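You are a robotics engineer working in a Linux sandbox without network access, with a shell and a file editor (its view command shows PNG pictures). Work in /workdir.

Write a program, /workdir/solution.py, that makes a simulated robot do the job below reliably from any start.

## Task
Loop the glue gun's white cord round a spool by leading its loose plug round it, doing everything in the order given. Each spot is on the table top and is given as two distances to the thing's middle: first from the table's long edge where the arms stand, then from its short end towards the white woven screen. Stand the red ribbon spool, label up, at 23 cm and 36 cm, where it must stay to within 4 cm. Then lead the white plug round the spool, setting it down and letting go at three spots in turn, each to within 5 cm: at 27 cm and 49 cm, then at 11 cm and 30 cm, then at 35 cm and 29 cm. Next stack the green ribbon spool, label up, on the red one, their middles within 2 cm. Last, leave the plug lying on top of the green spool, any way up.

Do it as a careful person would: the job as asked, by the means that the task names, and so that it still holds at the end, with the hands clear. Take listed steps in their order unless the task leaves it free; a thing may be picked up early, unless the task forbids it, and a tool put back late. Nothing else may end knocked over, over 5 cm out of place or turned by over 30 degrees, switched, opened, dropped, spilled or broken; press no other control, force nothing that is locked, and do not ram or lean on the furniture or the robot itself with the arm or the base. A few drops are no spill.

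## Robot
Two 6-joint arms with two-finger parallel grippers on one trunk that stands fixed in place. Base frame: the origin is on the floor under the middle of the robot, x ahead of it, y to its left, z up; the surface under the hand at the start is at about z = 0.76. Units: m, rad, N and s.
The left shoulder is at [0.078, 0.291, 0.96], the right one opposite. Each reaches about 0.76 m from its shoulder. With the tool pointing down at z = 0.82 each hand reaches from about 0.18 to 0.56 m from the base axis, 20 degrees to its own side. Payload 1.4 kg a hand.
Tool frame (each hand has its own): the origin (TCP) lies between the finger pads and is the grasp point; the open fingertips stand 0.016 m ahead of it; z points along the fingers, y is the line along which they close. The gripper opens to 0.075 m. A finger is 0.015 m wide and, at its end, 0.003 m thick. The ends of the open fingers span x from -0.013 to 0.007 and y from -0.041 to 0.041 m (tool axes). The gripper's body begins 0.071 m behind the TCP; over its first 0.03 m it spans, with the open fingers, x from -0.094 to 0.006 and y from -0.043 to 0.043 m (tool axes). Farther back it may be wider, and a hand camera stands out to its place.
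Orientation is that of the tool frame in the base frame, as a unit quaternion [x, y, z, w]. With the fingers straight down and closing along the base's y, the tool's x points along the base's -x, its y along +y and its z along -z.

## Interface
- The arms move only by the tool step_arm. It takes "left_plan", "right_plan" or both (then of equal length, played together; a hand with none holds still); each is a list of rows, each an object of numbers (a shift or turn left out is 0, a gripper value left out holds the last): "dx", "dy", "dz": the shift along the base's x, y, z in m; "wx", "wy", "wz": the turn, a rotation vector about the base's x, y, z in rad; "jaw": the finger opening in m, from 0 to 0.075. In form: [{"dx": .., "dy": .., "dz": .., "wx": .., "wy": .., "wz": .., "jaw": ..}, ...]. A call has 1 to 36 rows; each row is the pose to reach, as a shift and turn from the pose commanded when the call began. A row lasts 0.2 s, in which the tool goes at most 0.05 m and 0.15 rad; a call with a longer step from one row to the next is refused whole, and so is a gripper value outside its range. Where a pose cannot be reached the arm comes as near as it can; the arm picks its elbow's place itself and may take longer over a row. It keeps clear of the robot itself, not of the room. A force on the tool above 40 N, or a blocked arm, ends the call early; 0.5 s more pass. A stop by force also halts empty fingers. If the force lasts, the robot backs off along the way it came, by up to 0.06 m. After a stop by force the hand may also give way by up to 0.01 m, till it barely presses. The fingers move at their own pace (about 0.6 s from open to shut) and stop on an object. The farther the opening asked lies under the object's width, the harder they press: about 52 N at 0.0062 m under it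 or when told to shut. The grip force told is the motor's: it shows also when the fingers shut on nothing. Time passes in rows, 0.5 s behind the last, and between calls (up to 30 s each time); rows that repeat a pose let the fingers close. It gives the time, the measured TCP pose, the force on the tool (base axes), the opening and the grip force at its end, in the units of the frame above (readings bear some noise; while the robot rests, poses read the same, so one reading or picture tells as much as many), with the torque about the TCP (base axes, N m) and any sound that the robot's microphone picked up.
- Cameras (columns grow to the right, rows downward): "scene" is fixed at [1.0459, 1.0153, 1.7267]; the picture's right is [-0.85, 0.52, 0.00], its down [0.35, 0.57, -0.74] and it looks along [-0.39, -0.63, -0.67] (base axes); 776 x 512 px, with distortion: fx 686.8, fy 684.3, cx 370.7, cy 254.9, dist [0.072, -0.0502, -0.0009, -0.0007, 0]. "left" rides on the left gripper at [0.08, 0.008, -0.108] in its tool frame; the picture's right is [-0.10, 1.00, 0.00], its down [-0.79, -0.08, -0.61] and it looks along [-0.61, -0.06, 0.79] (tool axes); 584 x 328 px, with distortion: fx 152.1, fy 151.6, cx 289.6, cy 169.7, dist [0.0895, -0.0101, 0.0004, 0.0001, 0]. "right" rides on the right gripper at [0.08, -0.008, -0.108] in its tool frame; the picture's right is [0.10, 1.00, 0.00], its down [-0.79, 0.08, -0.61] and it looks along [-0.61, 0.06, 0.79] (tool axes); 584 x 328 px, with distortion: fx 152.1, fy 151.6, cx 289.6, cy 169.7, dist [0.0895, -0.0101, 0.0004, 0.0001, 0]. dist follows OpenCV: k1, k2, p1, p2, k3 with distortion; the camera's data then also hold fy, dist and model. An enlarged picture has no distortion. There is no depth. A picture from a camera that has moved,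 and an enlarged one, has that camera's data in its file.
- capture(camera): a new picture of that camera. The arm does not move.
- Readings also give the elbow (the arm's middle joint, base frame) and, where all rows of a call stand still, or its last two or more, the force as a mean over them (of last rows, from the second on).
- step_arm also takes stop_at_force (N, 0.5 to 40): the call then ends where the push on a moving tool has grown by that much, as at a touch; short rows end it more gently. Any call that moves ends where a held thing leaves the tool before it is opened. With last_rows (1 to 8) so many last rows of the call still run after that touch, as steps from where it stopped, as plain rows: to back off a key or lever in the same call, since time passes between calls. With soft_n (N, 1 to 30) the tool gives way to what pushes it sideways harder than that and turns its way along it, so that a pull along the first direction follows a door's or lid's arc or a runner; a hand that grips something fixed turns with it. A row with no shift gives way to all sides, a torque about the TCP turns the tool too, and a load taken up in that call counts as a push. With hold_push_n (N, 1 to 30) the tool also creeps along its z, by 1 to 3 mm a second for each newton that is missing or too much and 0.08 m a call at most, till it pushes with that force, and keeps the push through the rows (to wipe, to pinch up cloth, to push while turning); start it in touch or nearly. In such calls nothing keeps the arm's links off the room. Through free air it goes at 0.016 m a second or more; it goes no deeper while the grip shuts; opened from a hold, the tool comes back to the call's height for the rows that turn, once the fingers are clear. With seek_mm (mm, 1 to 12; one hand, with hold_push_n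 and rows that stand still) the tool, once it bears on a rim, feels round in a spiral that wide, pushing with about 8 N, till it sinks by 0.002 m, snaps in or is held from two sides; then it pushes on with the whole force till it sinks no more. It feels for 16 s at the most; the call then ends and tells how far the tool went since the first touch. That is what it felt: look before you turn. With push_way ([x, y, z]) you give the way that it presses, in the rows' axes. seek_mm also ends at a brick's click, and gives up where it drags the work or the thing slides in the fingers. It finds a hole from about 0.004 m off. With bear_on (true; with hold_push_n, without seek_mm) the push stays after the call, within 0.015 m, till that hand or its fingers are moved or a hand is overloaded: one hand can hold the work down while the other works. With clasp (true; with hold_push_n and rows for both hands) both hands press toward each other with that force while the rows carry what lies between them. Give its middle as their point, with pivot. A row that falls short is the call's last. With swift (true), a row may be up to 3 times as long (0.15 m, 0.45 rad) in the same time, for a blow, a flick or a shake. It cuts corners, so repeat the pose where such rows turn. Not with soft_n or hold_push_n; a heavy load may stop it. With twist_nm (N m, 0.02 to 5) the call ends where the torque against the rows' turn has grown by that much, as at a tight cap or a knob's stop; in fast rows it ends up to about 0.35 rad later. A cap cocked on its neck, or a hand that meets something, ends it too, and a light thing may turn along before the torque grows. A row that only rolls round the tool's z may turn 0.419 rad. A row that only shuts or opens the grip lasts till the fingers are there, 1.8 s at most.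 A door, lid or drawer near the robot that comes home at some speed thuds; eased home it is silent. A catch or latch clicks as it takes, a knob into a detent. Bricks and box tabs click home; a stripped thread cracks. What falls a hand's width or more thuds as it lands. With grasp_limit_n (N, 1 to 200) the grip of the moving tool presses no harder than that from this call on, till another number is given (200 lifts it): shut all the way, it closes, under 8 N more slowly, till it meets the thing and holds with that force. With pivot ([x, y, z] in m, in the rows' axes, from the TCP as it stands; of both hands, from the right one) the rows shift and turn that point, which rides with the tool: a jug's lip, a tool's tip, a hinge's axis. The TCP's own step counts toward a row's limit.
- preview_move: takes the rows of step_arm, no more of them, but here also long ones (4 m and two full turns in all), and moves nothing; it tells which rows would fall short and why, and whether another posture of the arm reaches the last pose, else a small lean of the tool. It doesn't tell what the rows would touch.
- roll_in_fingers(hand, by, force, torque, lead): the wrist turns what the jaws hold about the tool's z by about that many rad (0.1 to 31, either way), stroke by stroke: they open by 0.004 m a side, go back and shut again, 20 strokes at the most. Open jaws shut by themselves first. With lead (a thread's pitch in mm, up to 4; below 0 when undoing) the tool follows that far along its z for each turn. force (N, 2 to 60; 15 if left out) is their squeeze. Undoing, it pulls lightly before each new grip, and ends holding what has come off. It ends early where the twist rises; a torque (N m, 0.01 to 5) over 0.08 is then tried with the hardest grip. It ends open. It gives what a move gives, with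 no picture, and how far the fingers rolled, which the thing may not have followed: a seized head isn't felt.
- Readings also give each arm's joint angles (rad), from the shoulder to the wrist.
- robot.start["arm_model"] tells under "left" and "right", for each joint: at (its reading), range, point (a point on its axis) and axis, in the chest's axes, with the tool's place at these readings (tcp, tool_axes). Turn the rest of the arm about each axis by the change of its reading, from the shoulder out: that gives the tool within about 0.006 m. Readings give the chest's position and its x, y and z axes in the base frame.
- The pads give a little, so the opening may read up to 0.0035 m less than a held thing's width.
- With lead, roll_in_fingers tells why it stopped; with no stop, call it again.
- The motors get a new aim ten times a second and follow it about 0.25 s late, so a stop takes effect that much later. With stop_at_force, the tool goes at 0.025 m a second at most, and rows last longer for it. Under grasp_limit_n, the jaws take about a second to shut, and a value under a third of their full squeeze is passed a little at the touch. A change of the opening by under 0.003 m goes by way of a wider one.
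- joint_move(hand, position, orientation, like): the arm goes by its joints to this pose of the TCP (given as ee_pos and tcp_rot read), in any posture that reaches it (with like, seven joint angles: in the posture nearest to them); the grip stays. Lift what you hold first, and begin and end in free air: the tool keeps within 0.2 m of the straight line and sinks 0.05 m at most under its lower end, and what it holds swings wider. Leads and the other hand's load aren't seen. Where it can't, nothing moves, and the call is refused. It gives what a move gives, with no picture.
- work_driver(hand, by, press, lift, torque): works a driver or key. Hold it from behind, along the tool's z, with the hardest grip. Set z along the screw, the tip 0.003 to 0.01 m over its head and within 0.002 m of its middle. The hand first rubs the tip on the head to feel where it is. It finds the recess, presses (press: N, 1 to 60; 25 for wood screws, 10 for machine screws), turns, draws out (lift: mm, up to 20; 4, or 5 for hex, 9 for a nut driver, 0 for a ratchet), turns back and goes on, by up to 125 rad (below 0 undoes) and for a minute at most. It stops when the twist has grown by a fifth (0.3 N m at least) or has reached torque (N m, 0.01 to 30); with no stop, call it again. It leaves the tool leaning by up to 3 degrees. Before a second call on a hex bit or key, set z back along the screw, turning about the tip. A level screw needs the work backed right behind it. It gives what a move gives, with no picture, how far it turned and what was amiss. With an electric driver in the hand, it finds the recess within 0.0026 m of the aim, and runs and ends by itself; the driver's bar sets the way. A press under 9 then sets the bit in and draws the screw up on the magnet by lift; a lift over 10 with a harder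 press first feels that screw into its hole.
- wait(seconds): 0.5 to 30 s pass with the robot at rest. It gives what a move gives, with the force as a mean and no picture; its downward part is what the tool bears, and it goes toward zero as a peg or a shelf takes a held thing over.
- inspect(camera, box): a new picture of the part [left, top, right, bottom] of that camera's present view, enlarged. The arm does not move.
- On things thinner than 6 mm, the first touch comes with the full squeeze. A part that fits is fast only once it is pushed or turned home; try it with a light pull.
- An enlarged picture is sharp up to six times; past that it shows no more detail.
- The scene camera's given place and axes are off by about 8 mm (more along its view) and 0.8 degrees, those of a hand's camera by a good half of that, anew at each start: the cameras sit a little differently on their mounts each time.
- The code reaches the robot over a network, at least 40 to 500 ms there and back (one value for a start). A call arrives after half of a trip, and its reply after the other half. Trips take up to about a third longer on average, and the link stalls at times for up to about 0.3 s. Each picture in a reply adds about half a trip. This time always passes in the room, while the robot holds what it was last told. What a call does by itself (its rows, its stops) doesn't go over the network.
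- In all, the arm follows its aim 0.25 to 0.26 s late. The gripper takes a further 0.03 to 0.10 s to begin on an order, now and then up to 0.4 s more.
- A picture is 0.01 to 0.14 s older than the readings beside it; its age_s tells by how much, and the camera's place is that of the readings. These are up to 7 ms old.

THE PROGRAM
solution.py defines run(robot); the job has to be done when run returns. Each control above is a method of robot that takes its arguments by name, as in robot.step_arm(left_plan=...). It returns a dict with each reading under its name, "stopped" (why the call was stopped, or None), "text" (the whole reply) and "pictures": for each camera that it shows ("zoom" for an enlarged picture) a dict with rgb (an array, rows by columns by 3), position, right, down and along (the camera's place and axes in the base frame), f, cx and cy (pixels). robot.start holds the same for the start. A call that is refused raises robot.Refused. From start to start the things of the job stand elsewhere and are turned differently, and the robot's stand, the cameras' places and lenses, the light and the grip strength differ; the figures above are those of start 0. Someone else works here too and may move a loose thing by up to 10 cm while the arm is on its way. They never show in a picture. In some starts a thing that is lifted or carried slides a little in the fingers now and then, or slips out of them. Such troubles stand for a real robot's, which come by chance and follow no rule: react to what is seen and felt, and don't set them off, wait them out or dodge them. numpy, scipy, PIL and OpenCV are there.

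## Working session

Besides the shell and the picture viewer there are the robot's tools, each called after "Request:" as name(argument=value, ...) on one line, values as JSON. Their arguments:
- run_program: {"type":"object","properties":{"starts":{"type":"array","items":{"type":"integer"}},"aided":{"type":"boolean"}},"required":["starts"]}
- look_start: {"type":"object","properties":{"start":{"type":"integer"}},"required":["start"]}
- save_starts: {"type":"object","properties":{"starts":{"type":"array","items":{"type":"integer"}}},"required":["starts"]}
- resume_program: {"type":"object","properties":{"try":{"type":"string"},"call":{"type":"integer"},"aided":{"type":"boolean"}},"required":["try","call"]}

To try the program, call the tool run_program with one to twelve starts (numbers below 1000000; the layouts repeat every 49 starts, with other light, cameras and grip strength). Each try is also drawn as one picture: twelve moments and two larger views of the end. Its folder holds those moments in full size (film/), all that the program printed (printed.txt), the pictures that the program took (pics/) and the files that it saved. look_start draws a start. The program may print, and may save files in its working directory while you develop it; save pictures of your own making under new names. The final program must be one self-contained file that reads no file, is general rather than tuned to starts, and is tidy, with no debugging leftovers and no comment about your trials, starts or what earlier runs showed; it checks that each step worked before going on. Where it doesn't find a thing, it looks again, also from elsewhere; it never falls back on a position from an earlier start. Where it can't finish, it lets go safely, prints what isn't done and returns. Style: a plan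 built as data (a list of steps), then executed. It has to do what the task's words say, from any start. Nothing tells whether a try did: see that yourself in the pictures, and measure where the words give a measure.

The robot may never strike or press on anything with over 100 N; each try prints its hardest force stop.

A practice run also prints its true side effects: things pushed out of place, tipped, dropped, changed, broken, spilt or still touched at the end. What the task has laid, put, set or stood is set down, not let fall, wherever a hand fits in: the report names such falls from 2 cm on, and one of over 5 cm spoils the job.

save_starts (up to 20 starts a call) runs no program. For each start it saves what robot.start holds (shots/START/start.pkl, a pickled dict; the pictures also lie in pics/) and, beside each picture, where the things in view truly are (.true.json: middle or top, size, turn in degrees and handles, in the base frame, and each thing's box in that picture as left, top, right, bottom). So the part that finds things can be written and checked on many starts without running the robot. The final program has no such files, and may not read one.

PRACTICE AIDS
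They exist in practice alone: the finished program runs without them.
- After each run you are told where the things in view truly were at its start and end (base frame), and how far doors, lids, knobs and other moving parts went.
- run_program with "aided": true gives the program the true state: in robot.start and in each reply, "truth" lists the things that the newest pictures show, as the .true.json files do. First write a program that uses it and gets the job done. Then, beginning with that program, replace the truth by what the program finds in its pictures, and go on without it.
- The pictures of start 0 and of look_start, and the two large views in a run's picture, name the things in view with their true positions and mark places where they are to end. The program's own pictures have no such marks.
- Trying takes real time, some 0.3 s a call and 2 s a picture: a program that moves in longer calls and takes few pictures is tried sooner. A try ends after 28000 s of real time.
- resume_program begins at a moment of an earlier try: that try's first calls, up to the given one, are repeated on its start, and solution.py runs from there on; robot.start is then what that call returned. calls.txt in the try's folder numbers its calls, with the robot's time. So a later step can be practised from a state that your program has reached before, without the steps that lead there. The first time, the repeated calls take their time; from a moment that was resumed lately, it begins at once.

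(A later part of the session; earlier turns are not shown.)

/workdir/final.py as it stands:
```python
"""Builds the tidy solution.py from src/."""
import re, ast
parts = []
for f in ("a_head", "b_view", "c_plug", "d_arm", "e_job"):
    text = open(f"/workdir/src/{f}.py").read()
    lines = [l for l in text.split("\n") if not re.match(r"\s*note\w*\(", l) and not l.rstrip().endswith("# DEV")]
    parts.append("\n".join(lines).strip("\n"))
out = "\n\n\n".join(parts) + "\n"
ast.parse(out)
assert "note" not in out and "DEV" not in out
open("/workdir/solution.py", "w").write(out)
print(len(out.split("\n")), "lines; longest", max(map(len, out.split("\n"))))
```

Request:
run_program(starts=[196018,102900,294037,147014,122512,600001,600002,600003,600004,600005,600006,600007], aided=true)

```text
start 196018: the program ran to its end; ended at 778 s after 461 calls; force stops 0; side effects: none; picture: runs/038_start196018/film.png
truly, at the start (base frame, m): ribbon spool middle [0.459, -0.041, 0.777], turned -6.0 degrees; craft table far end top [0.5, 0.23, 0.76], turned 0.0 degrees; glue gun plug middle [0.551, -0.002, 0.78], turned 128.0 degrees; craft table top [0.61, -0.5, 0.76], turned 0.0 degrees; ribbon spool middle [0.211, -0.061, 0.777], turned -19.0 degrees; craft adhesive tube middle [0.47, -0.23, 0.771], turned 90.0 degrees; small wooden block middle [0.28, -0.33, 0.765], turned 0.0 degrees; small wooden block middle [0.36, -0.33, 0.765], turned 0.0 degrees; adhesive tube cap middle [0.532, -0.23, 0.779], turned 90.0 degrees; small wooden block middle [0.2, -0.33, 0.765], turned 0.0 degrees; wooden plaque middle [0.5, -0.33, 0.767], turned 0.0 degrees; small wooden block middle [0.4, -0.41, 0.765], turned 0.0 degrees; wooden slat middle [0.673, -0.13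, 0.773], turned 90.0 degrees; candle holder middle [0.268, -0.506, 0.822], turned 0.0 degrees; round glass plate middle [0.27, -0.51, 0.762], turned 0.0 degrees; square base board middle [0.495, -0.47, 0.766], turned 0.0 degrees
truly, at the end (base frame, m): ribbon spool middle [0.385, 0.103, 0.777], turned 9.0 degrees; craft table far end top [0.5, 0.23, 0.76], turned 0.0 degrees; glue gun plug middle [0.377, 0.131, 0.847], turned 147.0 degrees; craft table top [0.61, -0.5, 0.76], turned 0.0 degrees; ribbon spool middle [0.378, 0.112, 0.811], turned 29.0 degrees; candle holder middle [0.268, -0.506, 0.822], turned 0.0 degrees; round glass plate middle [0.27, -0.51, 0.762], turned 0.0 degrees; small wooden block middle [0.2, -0.33, 0.765], turned 0.0 degrees; small wooden block middle [0.28, -0.33, 0.765], turned 0.0 degrees; small wooden block middle [0.4, -0.41, 0.765], turned 0.0 degrees; small wooden block middle [0.36, -0.33, 0.765], turned 0.0 degrees; square base board middle [0.495, -0.47, 0.766], turned 0.0 degrees; wooden plaque middle [0.5, -0.33, 0.767], turned 0.0 degrees; craft adhesive tube middle [0.47, -0.23, 0.771], turned 90.0 degrees; paint brush middle [0.512, -0.6, 0.767], turned -17.0 degrees; stir stick middle [0.488, -0.678, 0.761], turned 14.0 degrees
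truly, parts that move: glue gun stand turns from 0 (shut) to 120 (open) degrees: -0 at the start, -0 to -0 on the way, -0 at the end; glue gun trigger turns from 0 (shut) to 20 (open) degrees: -0 at the start, -0 to -0 on the way, -0 at the end; loaded glue stick slides from 0 (shut) to 134 (open) mm: 0 at the start, 0 to 0 on the way, 0 at the end; glue gun switch slides from 0 (shut) to 9 (open) mm: 9 at the start, 9 to 9 on the way, 9 at the end

start 102900: the program ran to its end; ended at 760 s after 407 calls; force stops 0; side effects: none; picture: runs/038_start102900/film.png
truly, at the start (base frame, m): ribbon spool middle [0.499, -0.042, 0.777], turned 89.0 degrees; craft table far end top [0.55, 0.23, 0.76], turned 0.0 degrees; glue gun plug middle [0.61, -0.019, 0.78], turned 156.0 degrees; craft table top [0.66, -0.5, 0.76], turned 0.0 degrees; ribbon spool middle [0.334, -0.108, 0.777], turned 39.0 degrees; small wooden block middle [0.25, -0.33, 0.765], turned 0.0 degrees; small wooden block middle [0.33, -0.33, 0.765], turned 0.0 degrees; small wooden block middle [0.41, -0.33, 0.765], turned 0.0 degrees; craft adhesive tube middle [0.52, -0.23, 0.771], turned 90.0 degrees; adhesive tube cap middle [0.582, -0.23, 0.779], turned 90.0 degrees; small wooden block middle [0.45, -0.41, 0.765], turned 0.0 degrees; wooden plaque middle [0.55, -0.33, 0.767], turned 0.0 degrees
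truly, at the end (base frame, m): ribbon spool middle [0.436, 0.111, 0.777], turned 107.0 degrees; craft table far end top [0.55, 0.23, 0.76], turned 0.0 degrees; glue gun plug middle [0.441, 0.11, 0.843], turned 161.0 degrees; craft table top [0.66, -0.5, 0.76], turned 0.0 degrees; ribbon spool middle [0.444, 0.116, 0.811], turned 67.0 degrees; candle holder middle [0.318, -0.506, 0.822], turned 0.0 degrees; small wooden block middle [0.25, -0.33, 0.765], turned 0.0 degrees; round glass plate middle [0.32, -0.51, 0.762], turned 0.0 degrees; small wooden block middle [0.33, -0.33, 0.765], turned 0.0 degrees; small wooden block middle [0.41, -0.33, 0.765], turned 0.0 degrees; small wooden block middle [0.45, -0.41, 0.765], turned 0.0 degrees; square base board middle [0.545, -0.47, 0.766], turned 0.0 degrees; wooden plaque middle [0.55, -0.33, 0.767], turned 0.0 degrees; craft adhesive tube middle [0.52, -0.23, 0.771], turned 90.0 degrees; wooden slat middle [0.237, -0.82, 0.773], turned 90.0 degrees; wooden slat middle [0.286, -0.82, 0.773], turned 90.0 degrees
truly, parts that move: glue gun stand turns from 0 (shut) to 120 (open) degrees: -0 at the start, -0 to -0 on the way, -0 at the end; glue gun trigger turns from 0 (shut) to 20 (open) degrees: -0 at the start, -0 to -0 on the way, -0 at the end; loaded glue stick slides from 0 (shut) to 134 (open) mm: 0 at the start, 0 to 0 on the way, 0 at the end; glue gun switch slides from 0 (shut) to 9 (open) mm: 9 at the start, 9 to 9 on the way, 9 at the end

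start 294037: the program ran to its end; ended at 905 s after 503 calls; force stops 0; side effects: none; picture: runs/038_start294037/film.png
truly, at the start (base frame, m): ribbon spool middle [0.514, -0.05, 0.777], turned -114.0 degrees; craft table far end top [0.55, 0.28, 0.76], turned 0.0 degrees; glue gun plug middle [0.549, 0.037, 0.78], turned 92.0 degrees; craft table top [0.66, -0.45, 0.76], turned 0.0 degrees; ribbon spool middle [0.273, -0.145, 0.777], turned -137.0 degrees; candle holder middle [0.318, -0.456, 0.822], turned 0.0 degrees; round glass plate middle [0.32, -0.46, 0.762], turned 0.0 degrees; small wooden block middle [0.25, -0.28, 0.765], turned 0.0 degrees; small wooden block middle [0.33, -0.28, 0.765], turned 0.0 degrees; small wooden block middle [0.45, -0.36, 0.765], turned 0.0 degrees; small wooden block middle [0.41, -0.28, 0.765], turned 0.0 degrees; square base board middle [0.545, -0.42, 0.766], turned 0.0 degrees; paint brush middle [0.562, -0.55, 0.767], turned -17.0 degrees; wooden slat middle [0.286, -0.77, 0.773], turned 90.0 degrees; wooden plaque middle [0.55, -0.28, 0.767], turned 0.0 degrees; wooden slat middle [0.237, -0.77, 0.773], turned 90.0 degrees
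truly, at the end (base frame, m): ribbon spool middle [0.434, 0.144, 0.777], turned -95.0 degrees; craft table far end top [0.55, 0.28, 0.76], turned 0.0 degrees; glue gun plug middle [0.449, 0.139, 0.846], turned 77.0 degrees; craft table top [0.66, -0.45, 0.76], turned 0.0 degrees; ribbon spool middle [0.439, 0.14, 0.811], turned -163.0 degrees; candle holder middle [0.318, -0.456, 0.822], turned 0.0 degrees; round glass plate middle [0.32, -0.46, 0.762], turned 0.0 degrees; small wooden block middle [0.25, -0.28, 0.765], turned 0.0 degrees; small wooden block middle [0.33, -0.28, 0.765], turned 0.0 degrees; small wooden block middle [0.45, -0.36, 0.765], turned 0.0 degrees; small wooden block middle [0.41, -0.28, 0.765], turned 0.0 degrees; wooden slat middle [0.237, -0.77, 0.773], turned 90.0 degrees; wooden slat middle [0.286, -0.77, 0.773], turned 90.0 degrees; square base board middle [0.545, -0.42, 0.766], turned 0.0 degrees; wooden slat middle [0.337, -0.77, 0.773], turned 90.0 degrees; paint brush middle [0.562, -0.55, 0.767], turned -17.0 degrees
truly, parts that move: glue gun stand turns from 0 (shut) to 120 (open) degrees: -0 at the start, -0 to -0 on the way, -0 at the end; glue gun trigger turns from 0 (shut) to 20 (open) degrees: -0 at the start, -0 to -0 on the way, -0 at the end; loaded glue stick slides from 0 (shut) to 134 (open) mm: 0 at the start, 0 to 0 on the way, 0 at the end; glue gun switch slides from 0 (shut) to 9 (open) mm: 9 at the start, 9 to 9 on the way, 9 at the end

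start 147014: the program ran to its end; ended at 868 s after 511 calls; force stops 0; side effects: none; picture: runs/038_start147014/film.png
truly, at the start (base frame, m): ribbon spool middle [0.495, -0.02, 0.777], turned 10.0 degrees; craft table far end top [0.6, 0.28, 0.76], turned 0.0 degrees; glue gun plug middle [0.685, -0.003, 0.78], turned -133.0 degrees; craft table top [0.71, -0.45, 0.76], turned 0.0 degrees; ribbon spool middle [0.369, -0.161, 0.777], turned 29.0 degrees; small wooden block middle [0.3, -0.28, 0.765], turned 0.0 degrees; small wooden block middle [0.38, -0.28, 0.765], turned 0.0 degrees; small wooden block middle [0.46, -0.28, 0.765], turned 0.0 degrees; craft adhesive tube middle [0.57, -0.18, 0.771], turned 90.0 degrees; candle holder middle [0.368, -0.456, 0.822], turned 0.0 degrees; small wooden block middle [0.5, -0.36, 0.765], turned 0.0 degrees; adhesive tube cap middle [0.632, -0.18, 0.779], turned 90.0 degrees; round glass plate middle [0.37, -0.46, 0.762], turned 0.0 degrees; wooden plaque middle [0.6, -0.28, 0.767], turned 0.0 degrees
truly, at the end (base frame, m): ribbon spool middle [0.486, 0.133, 0.777], turned 27.0 degrees; craft table far end top [0.6, 0.28, 0.76], turned 0.0 degrees; glue gun plug middle [0.486, 0.145, 0.846], turned -128.0 degrees; craft table top [0.71, -0.45, 0.76], turned 0.0 degrees; ribbon spool middle [0.492, 0.131, 0.811], turned 104.0 degrees; candle holder middle [0.368, -0.456, 0.822], turned 0.0 degrees; round glass plate middle [0.37, -0.46, 0.762], turned 0.0 degrees; small wooden block middle [0.3, -0.28, 0.765], turned 0.0 degrees; small wooden block middle [0.38, -0.28, 0.765], turned 0.0 degrees; small wooden block middle [0.5, -0.36, 0.765], turned 0.0 degrees; small wooden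 block middle [0.46, -0.28, 0.765], turned 0.0 degrees; wooden slat middle [0.287, -0.77, 0.773], turned 90.0 degrees; wooden slat middle [0.336, -0.77, 0.773], turned 90.0 degrees; wooden slat middle [0.387, -0.77, 0.773], turned 90.0 degrees; square base board middle [0.595, -0.42, 0.766], turned 0.0 degrees
truly, parts that move: glue gun stand turns from 0 (shut) to 120 (open) degrees: -0 at the start, -0 to -0 on the way, -0 at the end; glue gun trigger turns from 0 (shut) to 20 (open) degrees: -0 at the start, -0 to -0 on the way, -0 at the end; loaded glue stick slides from 0 (shut) to 134 (open) mm: 0 at the start, 0 to 0 on the way, 0 at the end; glue gun switch slides from 0 (shut) to 9 (open) mm: 9 at the start, 9 to 9 on the way, 9 at the end

start 122512: the program ran to its end; ended at 676 s after 418 calls; force stops 0; side effects: none; picture: runs/038_start122512/film.png
truly, at the start (base frame, m): ribbon spool middle [0.472, -0.045, 0.777], turned -101.0 degrees; craft table far end top [0.55, 0.23, 0.76], turned 0.0 degrees; glue gun plug middle [0.641, -0.007, 0.78], turned -8.0 degrees; craft table top [0.66, -0.5, 0.76], turned 0.0 degrees; ribbon spool middle [0.34, -0.15, 0.777], turned -117.0 degrees; small wooden block middle [0.33, -0.33, 0.765], turned 0.0 degrees; small wooden block middle [0.41, -0.33, 0.765], turned 0.0 degrees; craft adhesive tube middle [0.52, -0.23, 0.771], turned 90.0 degrees; small wooden block middle [0.25, -0.33, 0.765], turned 0.0 degrees; adhesive tube cap middle [0.582, -0.23, 0.779], turned 90.0 degrees; small wooden block middle [0.45, -0.41, 0.765], turned 0.0 degrees; wooden plaque middle [0.55, -0.33, 0.767], turned 0.0 degrees; candle holder middle [0.318, -0.506, 0.822], turned 0.0 degrees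; round glass plate middle [0.32, -0.51, 0.762], turned 0.0 degrees; square base board middle [0.545, -0.47, 0.766], turned 0.0 degrees; wooden slat middle [0.723, -0.13, 0.773], turned 90.0 degrees
truly, at the end (base frame, m): ribbon spool middle [0.431, 0.085, 0.777], turned -87.0 degrees; craft table far end top [0.55, 0.23, 0.76], turned 0.0 degrees; glue gun plug middle [0.421, 0.079, 0.846], turned -30.0 degrees; craft table top [0.66, -0.5, 0.76], turned 0.0 degrees; ribbon spool middle [0.434, 0.083, 0.811], turned -84.0 degrees; candle holder middle [0.318, -0.506, 0.822], turned 0.0 degrees; round glass plate middle [0.32, -0.51, 0.762], turned 0.0 degrees; small wooden block middle [0.25, -0.33, 0.765], turned 0.0 degrees; small wooden block middle [0.33, -0.33, 0.765], turned 0.0 degrees; small wooden block middle [0.41, -0.33, 0.765], turned 0.0 degrees; small wooden block middle [0.45, -0.41, 0.765], turned 0.0 degrees; square base board middle [0.545, -0.47, 0.766], turned 0.0 degrees; wooden plaque middle [0.55, -0.33, 0.767], turned 0.0 degrees; wooden slat middle [0.237, -0.82, 0.773], turned 90.0 degrees; craft adhesive tube middle [0.52, -0.23, 0.771], turned 90.0 degrees; wooden slat middle [0.286, -0.82, 0.773], turned 90.0 degrees
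truly, parts that move: loaded glue stick slides from 0 (shut) to 134 (open) mm: 0 at the start, 0 to 0 on the way, 0 at the end; glue gun stand turns from 0 (shut) to 120 (open) degrees: -0 at the start, -0 to -0 on the way, -0 at the end; glue gun trigger turns from 0 (shut) to 20 (open) degrees: -0 at the start, -0 to -0 on the way, -0 at the end; front screen wing turns from 0 (shut) to 80 (open) degrees: 0 at the start, 0 to 0 on the way, 0 at the end

start 600001: the program ran to its end; ended at 672 s after 421 calls; force stops 0; side effects: none; picture: runs/038_start600001/film.png
truly, at the start (base frame, m): ribbon spool middle [0.455, -0.03, 0.777], turned 78.0 degrees; craft table far end top [0.55, 0.28, 0.76], turned 0.0 degrees; glue gun plug middle [0.61, -0.012, 0.78], turned -23.0 degrees; craft table top [0.66, -0.45, 0.76], turned 0.0 degrees; ribbon spool middle [0.308, -0.087, 0.777], turned -103.0 degrees; small wooden block middle [0.33, -0.28, 0.765], turned 0.0 degrees; small wooden block middle [0.25, -0.28, 0.765], turned 0.0 degrees; small wooden block middle [0.41, -0.28, 0.765], turned 0.0 degrees; craft adhesive tube middle [0.52, -0.18, 0.771], turned 90.0 degrees; adhesive tube cap middle [0.582, -0.18, 0.779], turned 90.0 degrees; small wooden block middle [0.45, -0.36, 0.765], turned 0.0 degrees; wooden plaque middle [0.55, -0.28, 0.767], turned 0.0 degrees; candle holder middle [0.318, -0.456, 0.822], turned 0.0 degrees; round glass plate middle [0.32, -0.46, 0.762], turned 0.0 degrees; square base board middle [0.545, -0.42, 0.766], turned 0.0 degrees; wooden slat middle [0.723, -0.08, 0.773], turned 90.0 degrees
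truly, at the end (base frame, m): ribbon spool middle [0.427, 0.127, 0.777], turned 94.0 degrees; craft table far end top [0.55, 0.28, 0.76], turned 0.0 degrees; glue gun plug middle [0.429, 0.125, 0.845], turned -47.0 degrees; craft table top [0.66, -0.45, 0.76], turned 0.0 degrees; ribbon spool middle [0.431, 0.125, 0.811], turned -72.0 degrees; candle holder middle [0.318, -0.456, 0.822], turned 0.0 degrees; round glass plate middle [0.32, -0.46, 0.762], turned 0.0 degrees; small wooden block middle [0.25, -0.28, 0.765], turned 0.0 degrees; small wooden block middle [0.33, -0.28, 0.765], turned 0.0 degrees; small wooden block middle [0.45, -0.36, 0.765], turned 0.0 degrees; small wooden block middle [0.41, -0.28, 0.765], turned 0.0 degrees; square base board middle [0.545, -0.42, 0.766], turned 0.0 degrees; wooden slat middle [0.237, -0.77, 0.773], turned 90.0 degrees; wooden slat middle [0.286, -0.77, 0.773], turned 90.0 degrees; wooden slat middle [0.337, -0.77, 0.773], turned 90.0 degrees; paint brush middle [0.562, -0.55, 0.767], turned -17.0 degrees
truly, parts that move: glue gun stand turns from 0 (shut) to 120 (open) degrees: -0 at the start, -0 to -0 on the way, -0 at the end; loaded glue stick slides from 0 (shut) to 134 (open) mm: 0 at the start, 0 to 0 on the way, 0 at the end; glue gun trigger turns from 0 (shut) to 20 (open) degrees: -0 at the start, -0 to -0 on the way, -0 at the end

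start 600002: the program ran to its end; ended at 1171 s after 723 calls; force stops 0; side effects: none; picture: runs/038_start600002/film.png
truly, at the start (base frame, m): ribbon spool middle [0.454, -0.065, 0.777], turned 169.0 degrees; craft table far end top [0.55, 0.23, 0.76], turned 0.0 degrees; glue gun plug middle [0.539, -0.005, 0.78], turned -172.0 degrees; craft table top [0.66, -0.5, 0.76], turned 0.0 degrees; ribbon spool middle [0.369, -0.222, 0.777], turned 136.0 degrees; small wooden block middle [0.33, -0.33, 0.765], turned 0.0 degrees; small wooden block middle [0.25, -0.33, 0.765], turned 0.0 degrees; small wooden block middle [0.41, -0.33, 0.765], turned 0.0 degrees; craft adhesive tube middle [0.52, -0.23, 0.771], turned 90.0 degrees; adhesive tube cap middle [0.582, -0.23, 0.779], turned 90.0 degrees; small wooden block middle [0.45, -0.41, 0.765], turned 0.0 degrees; wooden plaque middle [0.55, -0.33, 0.767], turned 0.0 degrees; candle holder middle [0.318, -0.506, 0.822], turned 0.0 degrees; round glass plate middle [0.32, -0.51, 0.762], turned 0.0 degrees
truly, at the end (base frame, m): ribbon spool middle [0.443, 0.068, 0.777], turned -147.0 degrees; craft table far end top [0.55, 0.23, 0.76], turned 0.0 degrees; glue gun plug middle [0.541, 0.106, 0.779], turned 167.0 degrees; craft table top [0.66, -0.5, 0.76], turned 0.0 degrees; ribbon spool middle [0.448, 0.063, 0.811], turned 177.0 degrees; candle holder middle [0.318, -0.506, 0.822], turned 0.0 degrees; round glass plate middle [0.32, -0.51, 0.762], turned 0.0 degrees; small wooden block middle [0.25, -0.33, 0.765], turned 0.0 degrees; small wooden block middle [0.33, -0.33, 0.765], turned 0.0 degrees; small wooden block middle [0.41, -0.33, 0.765], turned 0.0 degrees; small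 wooden block middle [0.45, -0.41, 0.765], turned 0.0 degrees; square base board middle [0.545, -0.47, 0.766], turned 0.0 degrees; wooden plaque middle [0.55, -0.33, 0.767], turned 0.0 degrees; wooden slat middle [0.237, -0.82, 0.773], turned 90.0 degrees; wooden slat middle [0.286, -0.82, 0.773], turned 90.0 degrees; craft adhesive tube middle [0.52, -0.23, 0.771], turned 90.0 degrees
truly, parts that move: front screen wing turns from 0 (shut) to 80 (open) degrees: 0 at the start, 0 to 0 on the way, 0 at the end; loaded glue stick slides from 0 (shut) to 134 (open) mm: 0 at the start, 0 to 0 on the way, 0 at the end; glue gun stand turns from 0 (shut) to 120 (open) degrees: -0 at the start, -0 to -0 on the way, -0 at the end; glue gun trigger turns from 0 (shut) to 20 (open) degrees: -0 at the start, -0 to -0 on the way, -0 at the end
UNFINISHED the plug would not stay on the green spool

start 600003: the program ran to its end; ended at 847 s after 543 calls; force stops 0; side effects: none; picture: runs/038_start600003/film.png
truly, at the start (base frame, m): ribbon spool middle [0.496, -0.083, 0.777], turned -98.0 degrees; craft table far end top [0.6, 0.23, 0.76], turned 0.0 degrees; glue gun plug middle [0.591, -0.055, 0.78], turned -149.0 degrees; craft table top [0.71, -0.5, 0.76], turned 0.0 degrees; ribbon spool middle [0.35, -0.197, 0.777], turned -174.0 degrees; small wooden block middle [0.3, -0.33, 0.765], turned 0.0 degrees; small wooden block middle [0.38, -0.33, 0.765], turned 0.0 degrees; small wooden block middle [0.46, -0.33, 0.765], turned 0.0 degrees; craft adhesive tube middle [0.57, -0.23, 0.771], turned 90.0 degrees; candle holder middle [0.368, -0.506, 0.822], turned 0.0 degrees; small wooden block middle [0.5, -0.41, 0.765], turned 0.0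 degrees; adhesive tube cap middle [0.632, -0.23, 0.779], turned 90.0 degrees; round glass plate middle [0.37, -0.51, 0.762], turned 0.0 degrees; wooden plaque middle [0.6, -0.33, 0.767], turned 0.0 degrees
truly, at the end (base frame, m): ribbon spool middle [0.467, 0.111, 0.777], turned -79.0 degrees; craft table far end top [0.6, 0.23, 0.76], turned 0.0 degrees; glue gun plug middle [0.486, 0.115, 0.844], turned -154.0 degrees; craft table top [0.71, -0.5, 0.76], turned 0.0 degrees; ribbon spool middle [0.475, 0.112, 0.811], turned -141.0 degrees; candle holder middle [0.368, -0.506, 0.822], turned 0.0 degrees; small wooden block middle [0.3, -0.33, 0.765], turned 0.0 degrees; round glass plate middle [0.37, -0.51, 0.762], turned 0.0 degrees; small wooden block middle [0.38, -0.33, 0.765], turned 0.0 degrees; small wooden block middle [0.46, -0.33, 0.765], turned 0.0 degrees; small wooden block middle [0.5, -0.41, 0.765], turned 0.0 degrees; wooden slat middle [0.287, -0.82, 0.773], turned 90.0 degrees; front screen wing middle [0.044, 0.812, 0.847], turned to 0.0 degrees (shut 0.0, open 80.0); wooden slat middle [0.336, -0.82, 0.773], turned 90.0 degrees; square base board middle [0.595, -0.47, 0.766], turned 0.0 degrees
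truly, parts that move: front screen wing turns from 0 (shut) to 80 (open) degrees: 0 at the start, 0 to 0 on the way, 0 at the end; glue gun stand turns from 0 (shut) to 120 (open) degrees: -0 at the start, -0 to -0 on the way, -0 at the end; loaded glue stick slides from 0 (shut) to 134 (open) mm: 0 at the start, 0 to 0 on the way, 0 at the end; glue gun trigger turns from 0 (shut) to 20 (open) degrees: -0 at the start, -0 to -0 on the way, -0 at the end

start 600004: the program ran to its end; ended at 727 s after 412 calls; force stops 0; side effects: none; picture: runs/038_start600004/film.png
truly, at the start (base frame, m): ribbon spool middle [0.502, -0.005, 0.777], turned -158.0 degrees; craft table far end top [0.55, 0.28, 0.76], turned 0.0 degrees; glue gun plug middle [0.646, 0.033, 0.78], turned -146.0 degrees; craft table top [0.66, -0.45, 0.76], turned 0.0 degrees; ribbon spool middle [0.299, -0.159, 0.777], turned -121.0 degrees; small wooden block middle [0.25, -0.28, 0.765], turned 0.0 degrees; small wooden block middle [0.33, -0.28, 0.765], turned 0.0 degrees; small wooden block middle [0.41, -0.28, 0.765], turned 0.0 degrees; craft adhesive tube middle [0.52, -0.18, 0.771], turned 90.0 degrees; adhesive tube cap middle [0.582, -0.18, 0.779], turned 90.0 degrees; small wooden block middle [0.45, -0.36, 0.765], turned 0.0 degrees; wooden plaque middle [0.55, -0.28, 0.767], turned 0.0 degrees; candle holder middle [0.318, -0.456, 0.822], turned 0.0 degrees; round glass plate middle [0.32, -0.46, 0.762], turned 0.0 degrees
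truly, at the end (base frame, m): ribbon spool middle [0.429, 0.135, 0.777], turned -142.0 degrees; craft table far end top [0.55, 0.28, 0.76], turned 0.0 degrees; glue gun plug middle [0.425, 0.133, 0.845], turned -137.0 degrees; craft table top [0.66, -0.45, 0.76], turned 0.0 degrees; ribbon spool middle [0.432, 0.132, 0.811], turned -86.0 degrees; candle holder middle [0.318, -0.456, 0.822], turned 0.0 degrees; round glass plate middle [0.32, -0.46, 0.762], turned 0.0 degrees; small wooden block middle [0.25, -0.28, 0.765], turned 0.0 degrees; small wooden block middle [0.33, -0.28, 0.765], turned 0.0 degrees; small wooden block middle [0.45, -0.36, 0.765], turned 0.0 degrees; small wooden block middle [0.41, -0.28, 0.765], turned 0.0 degrees; wooden slat middle [0.237, -0.77, 0.773], turned 90.0 degrees; wooden slat middle [0.286, -0.77, 0.773], turned 90.0 degrees; square base board middle [0.545, -0.42, 0.766], turned 0.0 degrees; wooden slat middle [0.337, -0.77, 0.773], turned 90.0 degrees; paint brush middle [0.562, -0.55, 0.767], turned -17.0 degrees
truly, parts that move: glue gun stand turns from 0 (shut) to 120 (open) degrees: -0 at the start, -0 to -0 on the way, -0 at the end; glue gun trigger turns from 0 (shut) to 20 (open) degrees: -0 at the start, -0 to -0 on the way, -0 at the end; loaded glue stick slides from 0 (shut) to 134 (open) mm: 0 at the start, 0 to 0 on the way, 0 at the end

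start 600005: the program ran to its end; ended at 690 s after 406 calls; force stops 0; side effects: none; picture: runs/038_start600005/film.png
truly, at the start (base frame, m): ribbon spool middle [0.499, -0.042, 0.777], turned 89.0 degrees; craft table far end top [0.55, 0.23, 0.76], turned 0.0 degrees; glue gun plug middle [0.61, -0.019, 0.78], turned 156.0 degrees; craft table top [0.66, -0.5, 0.76], turned 0.0 degrees; ribbon spool middle [0.334, -0.108, 0.777], turned 39.0 degrees; small wooden block middle [0.33, -0.33, 0.765], turned 0.0 degrees; small wooden block middle [0.25, -0.33, 0.765], turned 0.0 degrees; small wooden block middle [0.41, -0.33, 0.765], turned 0.0 degrees; craft adhesive tube middle [0.52, -0.23, 0.771], turned 90.0 degrees; adhesive tube cap middle [0.582, -0.23, 0.779], turned 90.0 degrees; small wooden block middle [0.45, -0.41, 0.765], turned 0.0 degrees; wooden plaque middle [0.55, -0.33, 0.767], turned 0.0 degrees; candle holder middle [0.318, -0.506, 0.822], turned 0.0 degrees; round glass plate middle [0.32, -0.51, 0.762], turned 0.0 degrees
truly, at the end (base frame, m): ribbon spool middle [0.431, 0.103, 0.777], turned 104.0 degrees; craft table far end top [0.55, 0.23, 0.76], turned 0.0 degrees; glue gun plug middle [0.437, 0.116, 0.846], turned 163.0 degrees; craft table top [0.66, -0.5, 0.76], turned 0.0 degrees; ribbon spool middle [0.435, 0.106, 0.811], turned 68.0 degrees; candle holder middle [0.318, -0.506, 0.822], turned 0.0 degrees; small wooden block middle [0.25, -0.33, 0.765], turned 0.0 degrees; round glass plate middle [0.32, -0.51, 0.762], turned 0.0 degrees; small wooden block middle [0.33, -0.33, 0.765], turned 0.0 degrees; small wooden block middle [0.41, -0.33, 0.765], turned 0.0 degrees; small wooden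 block middle [0.45, -0.41, 0.765], turned 0.0 degrees; square base board middle [0.545, -0.47, 0.766], turned 0.0 degrees; wooden plaque middle [0.55, -0.33, 0.767], turned 0.0 degrees; craft adhesive tube middle [0.52, -0.23, 0.771], turned 90.0 degrees; wooden slat middle [0.237, -0.82, 0.773], turned 90.0 degrees; wooden slat middle [0.286, -0.82, 0.773], turned 90.0 degrees
truly, parts that move: loaded glue stick slides from 0 (shut) to 134 (open) mm: 0 at the start, 0 to 0 on the way, 0 at the end; glue gun stand turns from 0 (shut) to 120 (open) degrees: -0 at the start, -0 to -0 on the way, -0 at the end; glue gun trigger turns from 0 (shut) to 20 (open) degrees: -0 at the start, -0 to -0 on the way, -0 at the end

start 600006: the program ran to its end; ended at 1063 s after 501 calls; force stops 0; side effects: none; picture: runs/038_start600006/film.png
truly, at the start (base frame, m): ribbon spool middle [0.468, -0.167, 0.777], turned 1.0 degrees; craft table far end top [0.55, 0.18, 0.76], turned 0.0 degrees; glue gun plug middle [0.653, -0.094, 0.78], turned 67.0 degrees; craft table top [0.66, -0.55, 0.76], turned 0.0 degrees; ribbon spool middle [0.336, -0.186, 0.777], turned 48.0 degrees; small wooden block middle [0.33, -0.38, 0.765], turned 0.0 degrees; small wooden block middle [0.25, -0.38, 0.765], turned 0.0 degrees; small wooden block middle [0.41, -0.38, 0.765], turned 0.0 degrees; craft adhesive tube middle [0.52, -0.28, 0.771], turned 90.0 degrees; adhesive tube cap middle [0.582, -0.28, 0.779], turned 90.0 degrees; small wooden block middle [0.45, -0.46, 0.765], turned 0.0 degrees; wooden plaque middle [0.55, -0.38, 0.767], turned 0.0 degrees; candle holder middle [0.318, -0.556, 0.822], turned 0.0 degrees; round glass plate middle [0.32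, -0.56, 0.762], turned 0.0 degrees; square base board middle [0.545, -0.52, 0.766], turned 0.0 degrees
truly, at the end (base frame, m): ribbon spool middle [0.452, 0.04, 0.777], turned -4.0 degrees; craft table far end top [0.55, 0.18, 0.76], turned 0.0 degrees; glue gun plug middle [0.428, 0.02, 0.848], turned 68.0 degrees; craft table top [0.66, -0.55, 0.76], turned 0.0 degrees; ribbon spool middle [0.454, 0.023, 0.811], turned 49.0 degrees; candle holder middle [0.318, -0.556, 0.822], turned 0.0 degrees; small wooden block middle [0.25, -0.38, 0.765], turned 0.0 degrees; small wooden block middle [0.33, -0.38, 0.765], turned 0.0 degrees; round glass plate middle [0.32, -0.56, 0.762], turned 0.0 degrees; small wooden block middle [0.41, -0.38, 0.765], turned 0.0 degrees; small wooden block middle [0.45, -0.46, 0.765], turned 0.0 degrees; square base board middle [0.545, -0.52, 0.766], turned 0.0 degrees; wooden plaque middle [0.55, -0.38, 0.767], turned 0.0 degrees; craft adhesive tube middle [0.52, -0.28, 0.771], turned 90.0 degrees; front screen wing middle [-0.006, 0.762, 0.847], turned to 0.0 degrees (shut 0.0, open 80.0)
truly, parts that move: front screen wing turns from 0 (shut) to 80 (open) degrees: 0 at the start, 0 to 0 on the way, 0 at the end; glue gun stand turns from 0 (shut) to 120 (open) degrees: -0 at the start, -0 to -0 on the way, -0 at the end; glue gun trigger turns from 0 (shut) to 20 (open) degrees: -0 at the start, -0 to -0 on the way, -0 at the end; loaded glue stick slides from 0 (shut) to 134 (open) mm: 0 at the start, 0 to 0 on the way, 0 at the end

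start 600007: the program ran to its end; ended at 880 s after 428 calls; force stops 0; side effects: none; picture: runs/038_start600007/film.png
truly, at the start (base frame, m): ribbon spool middle [0.496, -0.04, 0.777], turned -137.0 degrees; craft table far end top [0.6, 0.23, 0.76], turned 0.0 degrees; glue gun plug middle [0.708, -0.009, 0.78], turned -27.0 degrees; craft table top [0.71, -0.5, 0.76], turned 0.0 degrees; ribbon spool middle [0.321, -0.125, 0.777], turned -177.0 degrees; small wooden block middle [0.3, -0.33, 0.765], turned 0.0 degrees; small wooden block middle [0.38, -0.33, 0.765], turned 0.0 degrees; small wooden block middle [0.46, -0.33, 0.765], turned 0.0 degrees; craft adhesive tube middle [0.57, -0.23, 0.771], turned 90.0 degrees; adhesive tube cap middle [0.632, -0.23, 0.779], turned 90.0 degrees; small wooden block middle [0.5, -0.41, 0.765], turned 0.0 degrees; wooden plaque middle [0.6, -0.33, 0.767], turned 0.0 degrees; candle holder middle [0.368, -0.506, 0.822], turned 0.0 degrees
truly, at the end (base frame, m): ribbon spool middle [0.478, 0.086, 0.777], turned -126.0 degrees; craft table far end top [0.6, 0.23, 0.76], turned 0.0 degrees; glue gun plug middle [0.478, 0.089, 0.844], turned -34.0 degrees; craft table top [0.71, -0.5, 0.76], turned 0.0 degrees; ribbon spool middle [0.48, 0.085, 0.811], turned -159.0 degrees; candle holder middle [0.368, -0.506, 0.822], turned 0.0 degrees; small wooden block middle [0.3, -0.33, 0.765], turned 0.0 degrees; round glass plate middle [0.37, -0.51, 0.762], turned 0.0 degrees; small wooden block middle [0.38, -0.33, 0.765], turned 0.0 degrees; small wooden block middle [0.46, -0.33, 0.765], turned 0.0 degrees; small wooden block middle [0.5, -0.41, 0.765], turned 0.0 degrees; front screen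 wing middle [0.044, 0.812, 0.847], turned to 0.0 degrees (shut 0.0, open 80.0); wooden slat middle [0.287, -0.82, 0.773], turned 90.0 degrees; square base board middle [0.595, -0.47, 0.766], turned 0.0 degrees; wooden slat middle [0.336, -0.82, 0.773], turned 90.0 degrees
truly, parts that move: front screen wing turns from 0 (shut) to 80 (open) degrees: 0 at the start, 0 to 0 on the way, 0 at the end; glue gun stand turns from 0 (shut) to 120 (open) degrees: -0 at the start, -0 to -0 on the way, -0 at the end; loaded glue stick slides from 0 (shut) to 134 (open) mm: 0 at the start, 0 to 0 on the way, 0 at the end; glue gun trigger turns from 0 (shut) to 20 (open) degrees: -0 at the start, -0 to -0 on the way, -0 at the end
```

```bash
cd /workdir; python3 final.py; cp solution.py solution_v38.py; python3 dev/push.py '038_*'; for s in 600002 600006; do echo == $s; sed -n '/STEP lay/,$p' runs/038_start$s/log.txt | sed -e 's/  */ /g' | grep -E "plan l|plan r|end.h|on top|FORCED|opening|UNFIN|FOOT|PLAN|down" | cut -c1-150; done
```

```text
1416 lines; longest 140
038_102900 L 0 h-114 red1.2 |s1 x1 m2.0 t 2              |s2 x1 m0.9 t 1              |s3 x1 m0.4 t 2              |end x2 red2.2 st0.9 top0.7 z8.3
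038_122512 L12 h  82 red0.5 |s1 x1 m0.7 t17              |s2 x1 m1.6 t16              |s3 x1 m0.4 t20              |end x2 red0.5 st0.4 top1.4 z8.6
038_147014 L14 h -43 red0.7 |s1 x2 m3.4 t17              |s2 x1 m1.4 t 1              |s3 x2 m1.5 t10              |end x2 red0.9 st0.6 top1.5 z8.6
038_196018 L18 h-141 red1.3 |s1 x1 m1.9 t 4              |s2 x1 m1.7 t 3              |s3 x1 m0.8 t 5              |end x3 red1.4 st1.1 top1.9 z8.7
038_294037 L37 h-178 red0.6 |s1 x2 m2.0 t 3              |s2 x1 m1.6 t19              |s3 x1 m0.5 t12              |end x2 red0.6 st0.6 top1.0 z8.6
038_600001 L45 h  67 red1.3 |s1 x1 m0.5 t11              |s2 x1 m1.0 t10              |s3 x1 m0.9 t28              |end x2 red1.3 st0.4 top0.2 z8.5
038_600002 L46 h -82 red1.2 |s1 x1 m1.7 t 1              |s2 x1 m0.8 t 0              |s3 x1 m0.3 t 1              |end x2 red2.6 st0.7 top10.2 z1.9
038_600003 L47 h -59 red1.4 |s1 x1 m1.2 t16              |s2 x1 m1.2 t14              |s3 x3 m0.9 t58              |end x2 red2.5 st0.8 top1.1 z8.4
038_600004 L48 h -56 red0.6 |s1 x1 m1.9 t19              |s2 x1 m1.1 t 0 R(0.4,-0.1)  |s3 x1 m0.7 t 4              |end x2 red0.5 st0.4 top0.7 z8.5
038_600005 L 0 h-114 red1.3 |s1 x1 m1.6 t 2              |s2 x1 m1.2 t 0              |s3 x1 m0.6 t 3              |end x2 red1.3 st0.5 top1.0 z8.6
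038_600006 L 1 h 157 red1.0 |s1 x1 m1.8 t10              |s2 x1 m1.3 t 1              |s3 x1 m0.9 t 4              |end x4 red2.2 st1.7 top2.6 z8.8
038_600007 L 2 h  63 red0.7 |s1 x1 m0.4 t23              |s2 x1 m1.2 t21              |s3 x1 m0.7 t32              |end x2 red0.4 st0.2 top0.4 z8.4
== 600002
 plan left 0.669 [ 11. -0. -0. -26.]
 plan right 1.4167 [57. 6. -0. -0.]
 down 0.0179 -0.023 r 0.5051 [18.3 15.4 0.2 0.2]
 opening 0.0296 [-0.002 0. -0.0027] level 0.0177
 down 0.01 -0.0081 r 0.4167 [12.5 -1.4 1.8 0.4 0.3]
end.h plug [-1.2 -0.6 8.9] -122.0 3 [-0. -1.2 1.7] [-0. -1.1 5.1] call 355 t 551.9
 FOOT [-0.6 0.2 0. ] [-0. -1.2 3.4] [-0. -1.1 6.8] i 80
 on top? [-0.0087 -0.0133 0.0135] 0.8128 True 0.7599
FORCED RELAY
 plan left 0.2 [ 0. -0. 11. -0.]
 plan right 0.554 [34. -0. 17. -0.]
 opening 0.0294 [ 0.0012 0.001 -0.0015] level 0.0528
 down -0.0208 -0.0055 r 0.4146 [12.7 11. 1.7 3.4 3.1 3.9 2.1 16.2 3.1]
end.h plug [-0.2 1.3 7.3] -89.0 59 [11.3 5.4 1.7] [13.1 6.7 5.1] call 398 t 626.9
 FOOT [-2.6 -1.2 0. ] [11.3 5.4 3.4] [13.1 6.7 6.8] i 94
 FOOT [-2.5 -1.2 0. ] [11.3 5.4 3.4] [13.1 6.7 6.8] i 98
PLAN green left 20.6265
 opening 0.0684
 down -0.0108 -0.0086 r 0.3821 [16.1 3.5 4.4 5.5 2.6 4.8 4. 3.6 1.8 0.2]
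PLAN red left 11.4592
 opening 0.0689
 down -0.0087 -0.0134 r 0.4252 [19.1 5.2 3.8 3.1 4.5 4. 5.5 2.9 3.5 0.3 0.2]
 opening 0.0686
 down -0.0015 -0.0147 r 0.4224 [21.8 6. 4.2 3.1 4.6 5. 3.5 2.3 0.2 0.4]
 FOOT [-0.9 0.1 0. ] [-0.4 -0.8 3.4] [-0.3 -0.6 6.8] i 112
 plan left 3.1988 [-6. -0. -0. -0.]
 plan right 3.098 [ 52. -11. -11. -0.]
 down 0.067 -0.0155 r 0.4494 [67.5 0. 0. 0.2 0.2 0.1]
 opening 0.0 [-0.0079 -0.0044 0.0388] level 0.024
 FOOT [-1.3 0.2 0. ] [ 0.9 -1.2 3.4] [ 1.5 -1.1 6.8] i 118
 on top? [ 0.0717 0.0097 -0.0381] 0.76 True 0.0
 plan left 1.5931 [-23. -17. 6. 9.]
 plan right 2.558 [52. 11. -0. -0.]
 down 0.0342 -0.0362 r 0.4651 [34.8 28.8 0.4 0.2]
 opening 0.0 [ 0. 0.0015 -0.0006] level 0.024
 FOOT [-1.2 0.9 0. ] [ 1.3 -2.2 3.4] [ 1.8 -2.7 6.8] i 128
 on top? [ 0.0922 0.0401 -0.0501] 0.7422 True 0.0
 plan left 0.7 [ 0. -0. 6. -0.]
 plan right 1.947 [ 52. -17. -23. -0.]
 FOOT [-1.2 0.9 0. ] [ 1.3 -2.2 3.4] [ 1.8 -2.7 6.8] i 143
 on top? [ 0.0945 0.0395 -0.0322] 0.76 True 0.0
 plan left 0.7 [ 0. -0. 6. -0.]
 plan right 1.8472 [ 52. -11. -17. -0.]
 FOOT [-1.3 0.9 0. ] [ 1.3 -2.2 3.4] [ 1.8 -2.7 6.8] i 158
 on top? [ 0.0969 0.0341 -0.0311] 0.76 True 0.0
 plan left 0.7 [ 0. -0. 6. -0.]
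 plan right 1.8271 [ 52. -17. -17. -9.]
 FOOT [-1.3 0.9 0. ] [ 1.3 -2.2 3.4] [ 1.8 -2.7 6.8] i 173
 on top? [ 0.0954 0.0401 -0.0321] 0.76 True 0.0
 plan left 0.7 [ 0. -0. 6. -0.]
 plan right 1.8514 [ 52. -11. -17. -9.]
 FOOT [-1.3 0.9 0. ] [ 1.3 -2.2 3.4] [ 1.8 -2.7 6.8] i 188
 on top? [ 0.1 0.039 -0.032] 0.76 True 0.0
UNFINISHED the plug would not stay on the green spool
== 600006
 plan left 0.2754 [34. -0. -0. -0.]
 plan right 2.3939 [-52. -11. -11. -9.]
 down -0.0024 -0.0183 r 0.5201 [12. 4.7 4.7 1.1 4.6 3.1 0.3 0.3 0.3]
 opening 0.0294 [-0.0004 0.0016 0.0006] level 0.0044
 down -0.0055 -0.0122 r 0.447 [10.2 3.9 4.6 3.5 4.2 3. 0.4 0. ]
end.h plug [-0.5 0.2 8.9] 122.0 5 [-0.7 0.7 1.7] [-0.4 0.5 5.1] call 350 t 708.7
 FOOT [-0.2 -0.2 0. ] [-0.7 0.7 3.4] [-0.4 0.5 6.8] i 77
 on top? [0.0022 0.0162 0.0366] 0.838 True 0.4542
FORCED RELAY
 plan left 0.0662 [ 6. -0. -0. -0.]
 plan right 1.0448 [-23. -0. -11. -17.]
 opening 0.036 [-0.0001 0.0003 0.0005] level 0.078
 down -0.0016 -0.0144 r 0.4383 [9.4 5.4 3.4 3. 3.3 1. 0.3]
end.h plug [-1.5 0.3 8.7] 107.0 48 [-0.1 0.3 1.7] [ 0.6 -0.7 5.1] call 395 t 806.9
 FOOT [-0.6 0.7 0. ] [-0.1 0.3 3.4] [ 0.6 -0.7 6.8] i 89
 on top? [-0.0249 0.0283 0.0224] 0.8264 False 0.1868
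 plan left 0.16 [23. -0. -0. -0.]
 plan right 1.3712 [-23. -11. -6. -17.]
 opening 0.0213 [ 0.0019 -0.0033 0.0006] level 0.0732
 down -0.002 -0.0137 r 0.4621 [10.5 6.2 5.4 3.9 2.5 0.4 0.3]
end.h plug [-1.3 -0.9 8.3] 169.0 88 [-0.4 -0.2 1.7] [ 0.3 -1.6 5.1] call 439 t 909.5
 FOOT [-0.2 0.9 0. ] [-0.4 -0.2 3.4] [ 0.3 -1.6 6.8] i 103
 on top? [-0.0245 0.0213 0.0248] 0.8369 True 0.2262
 plan left 0.0619 [ 6. -0. -0. -0.]
 plan right 0.16 [23. -0. -0. -0.]
 opening 0.0396 [ 0.0006 0.0001 -0.0013] level 0.0769
 down -0.0043 -0.0101 r 0.4608 [7.6 2. 3.8 1.3 4.3 1.4 1.1]
end.h plug [-0.6 -1.4 8.4] 80.0 88 [ 2.2 -0. 1.7] [ 2.3 -1.7 5.2] call 479 t 1003.7
 FOOT [0. 1.3 0. ] [ 2.2 -0. 3.4] [ 2.4 -1.7 6.8] i 115
 on top? [-0.026 0.0046 0.0265] 0.8375 True 0.45
```

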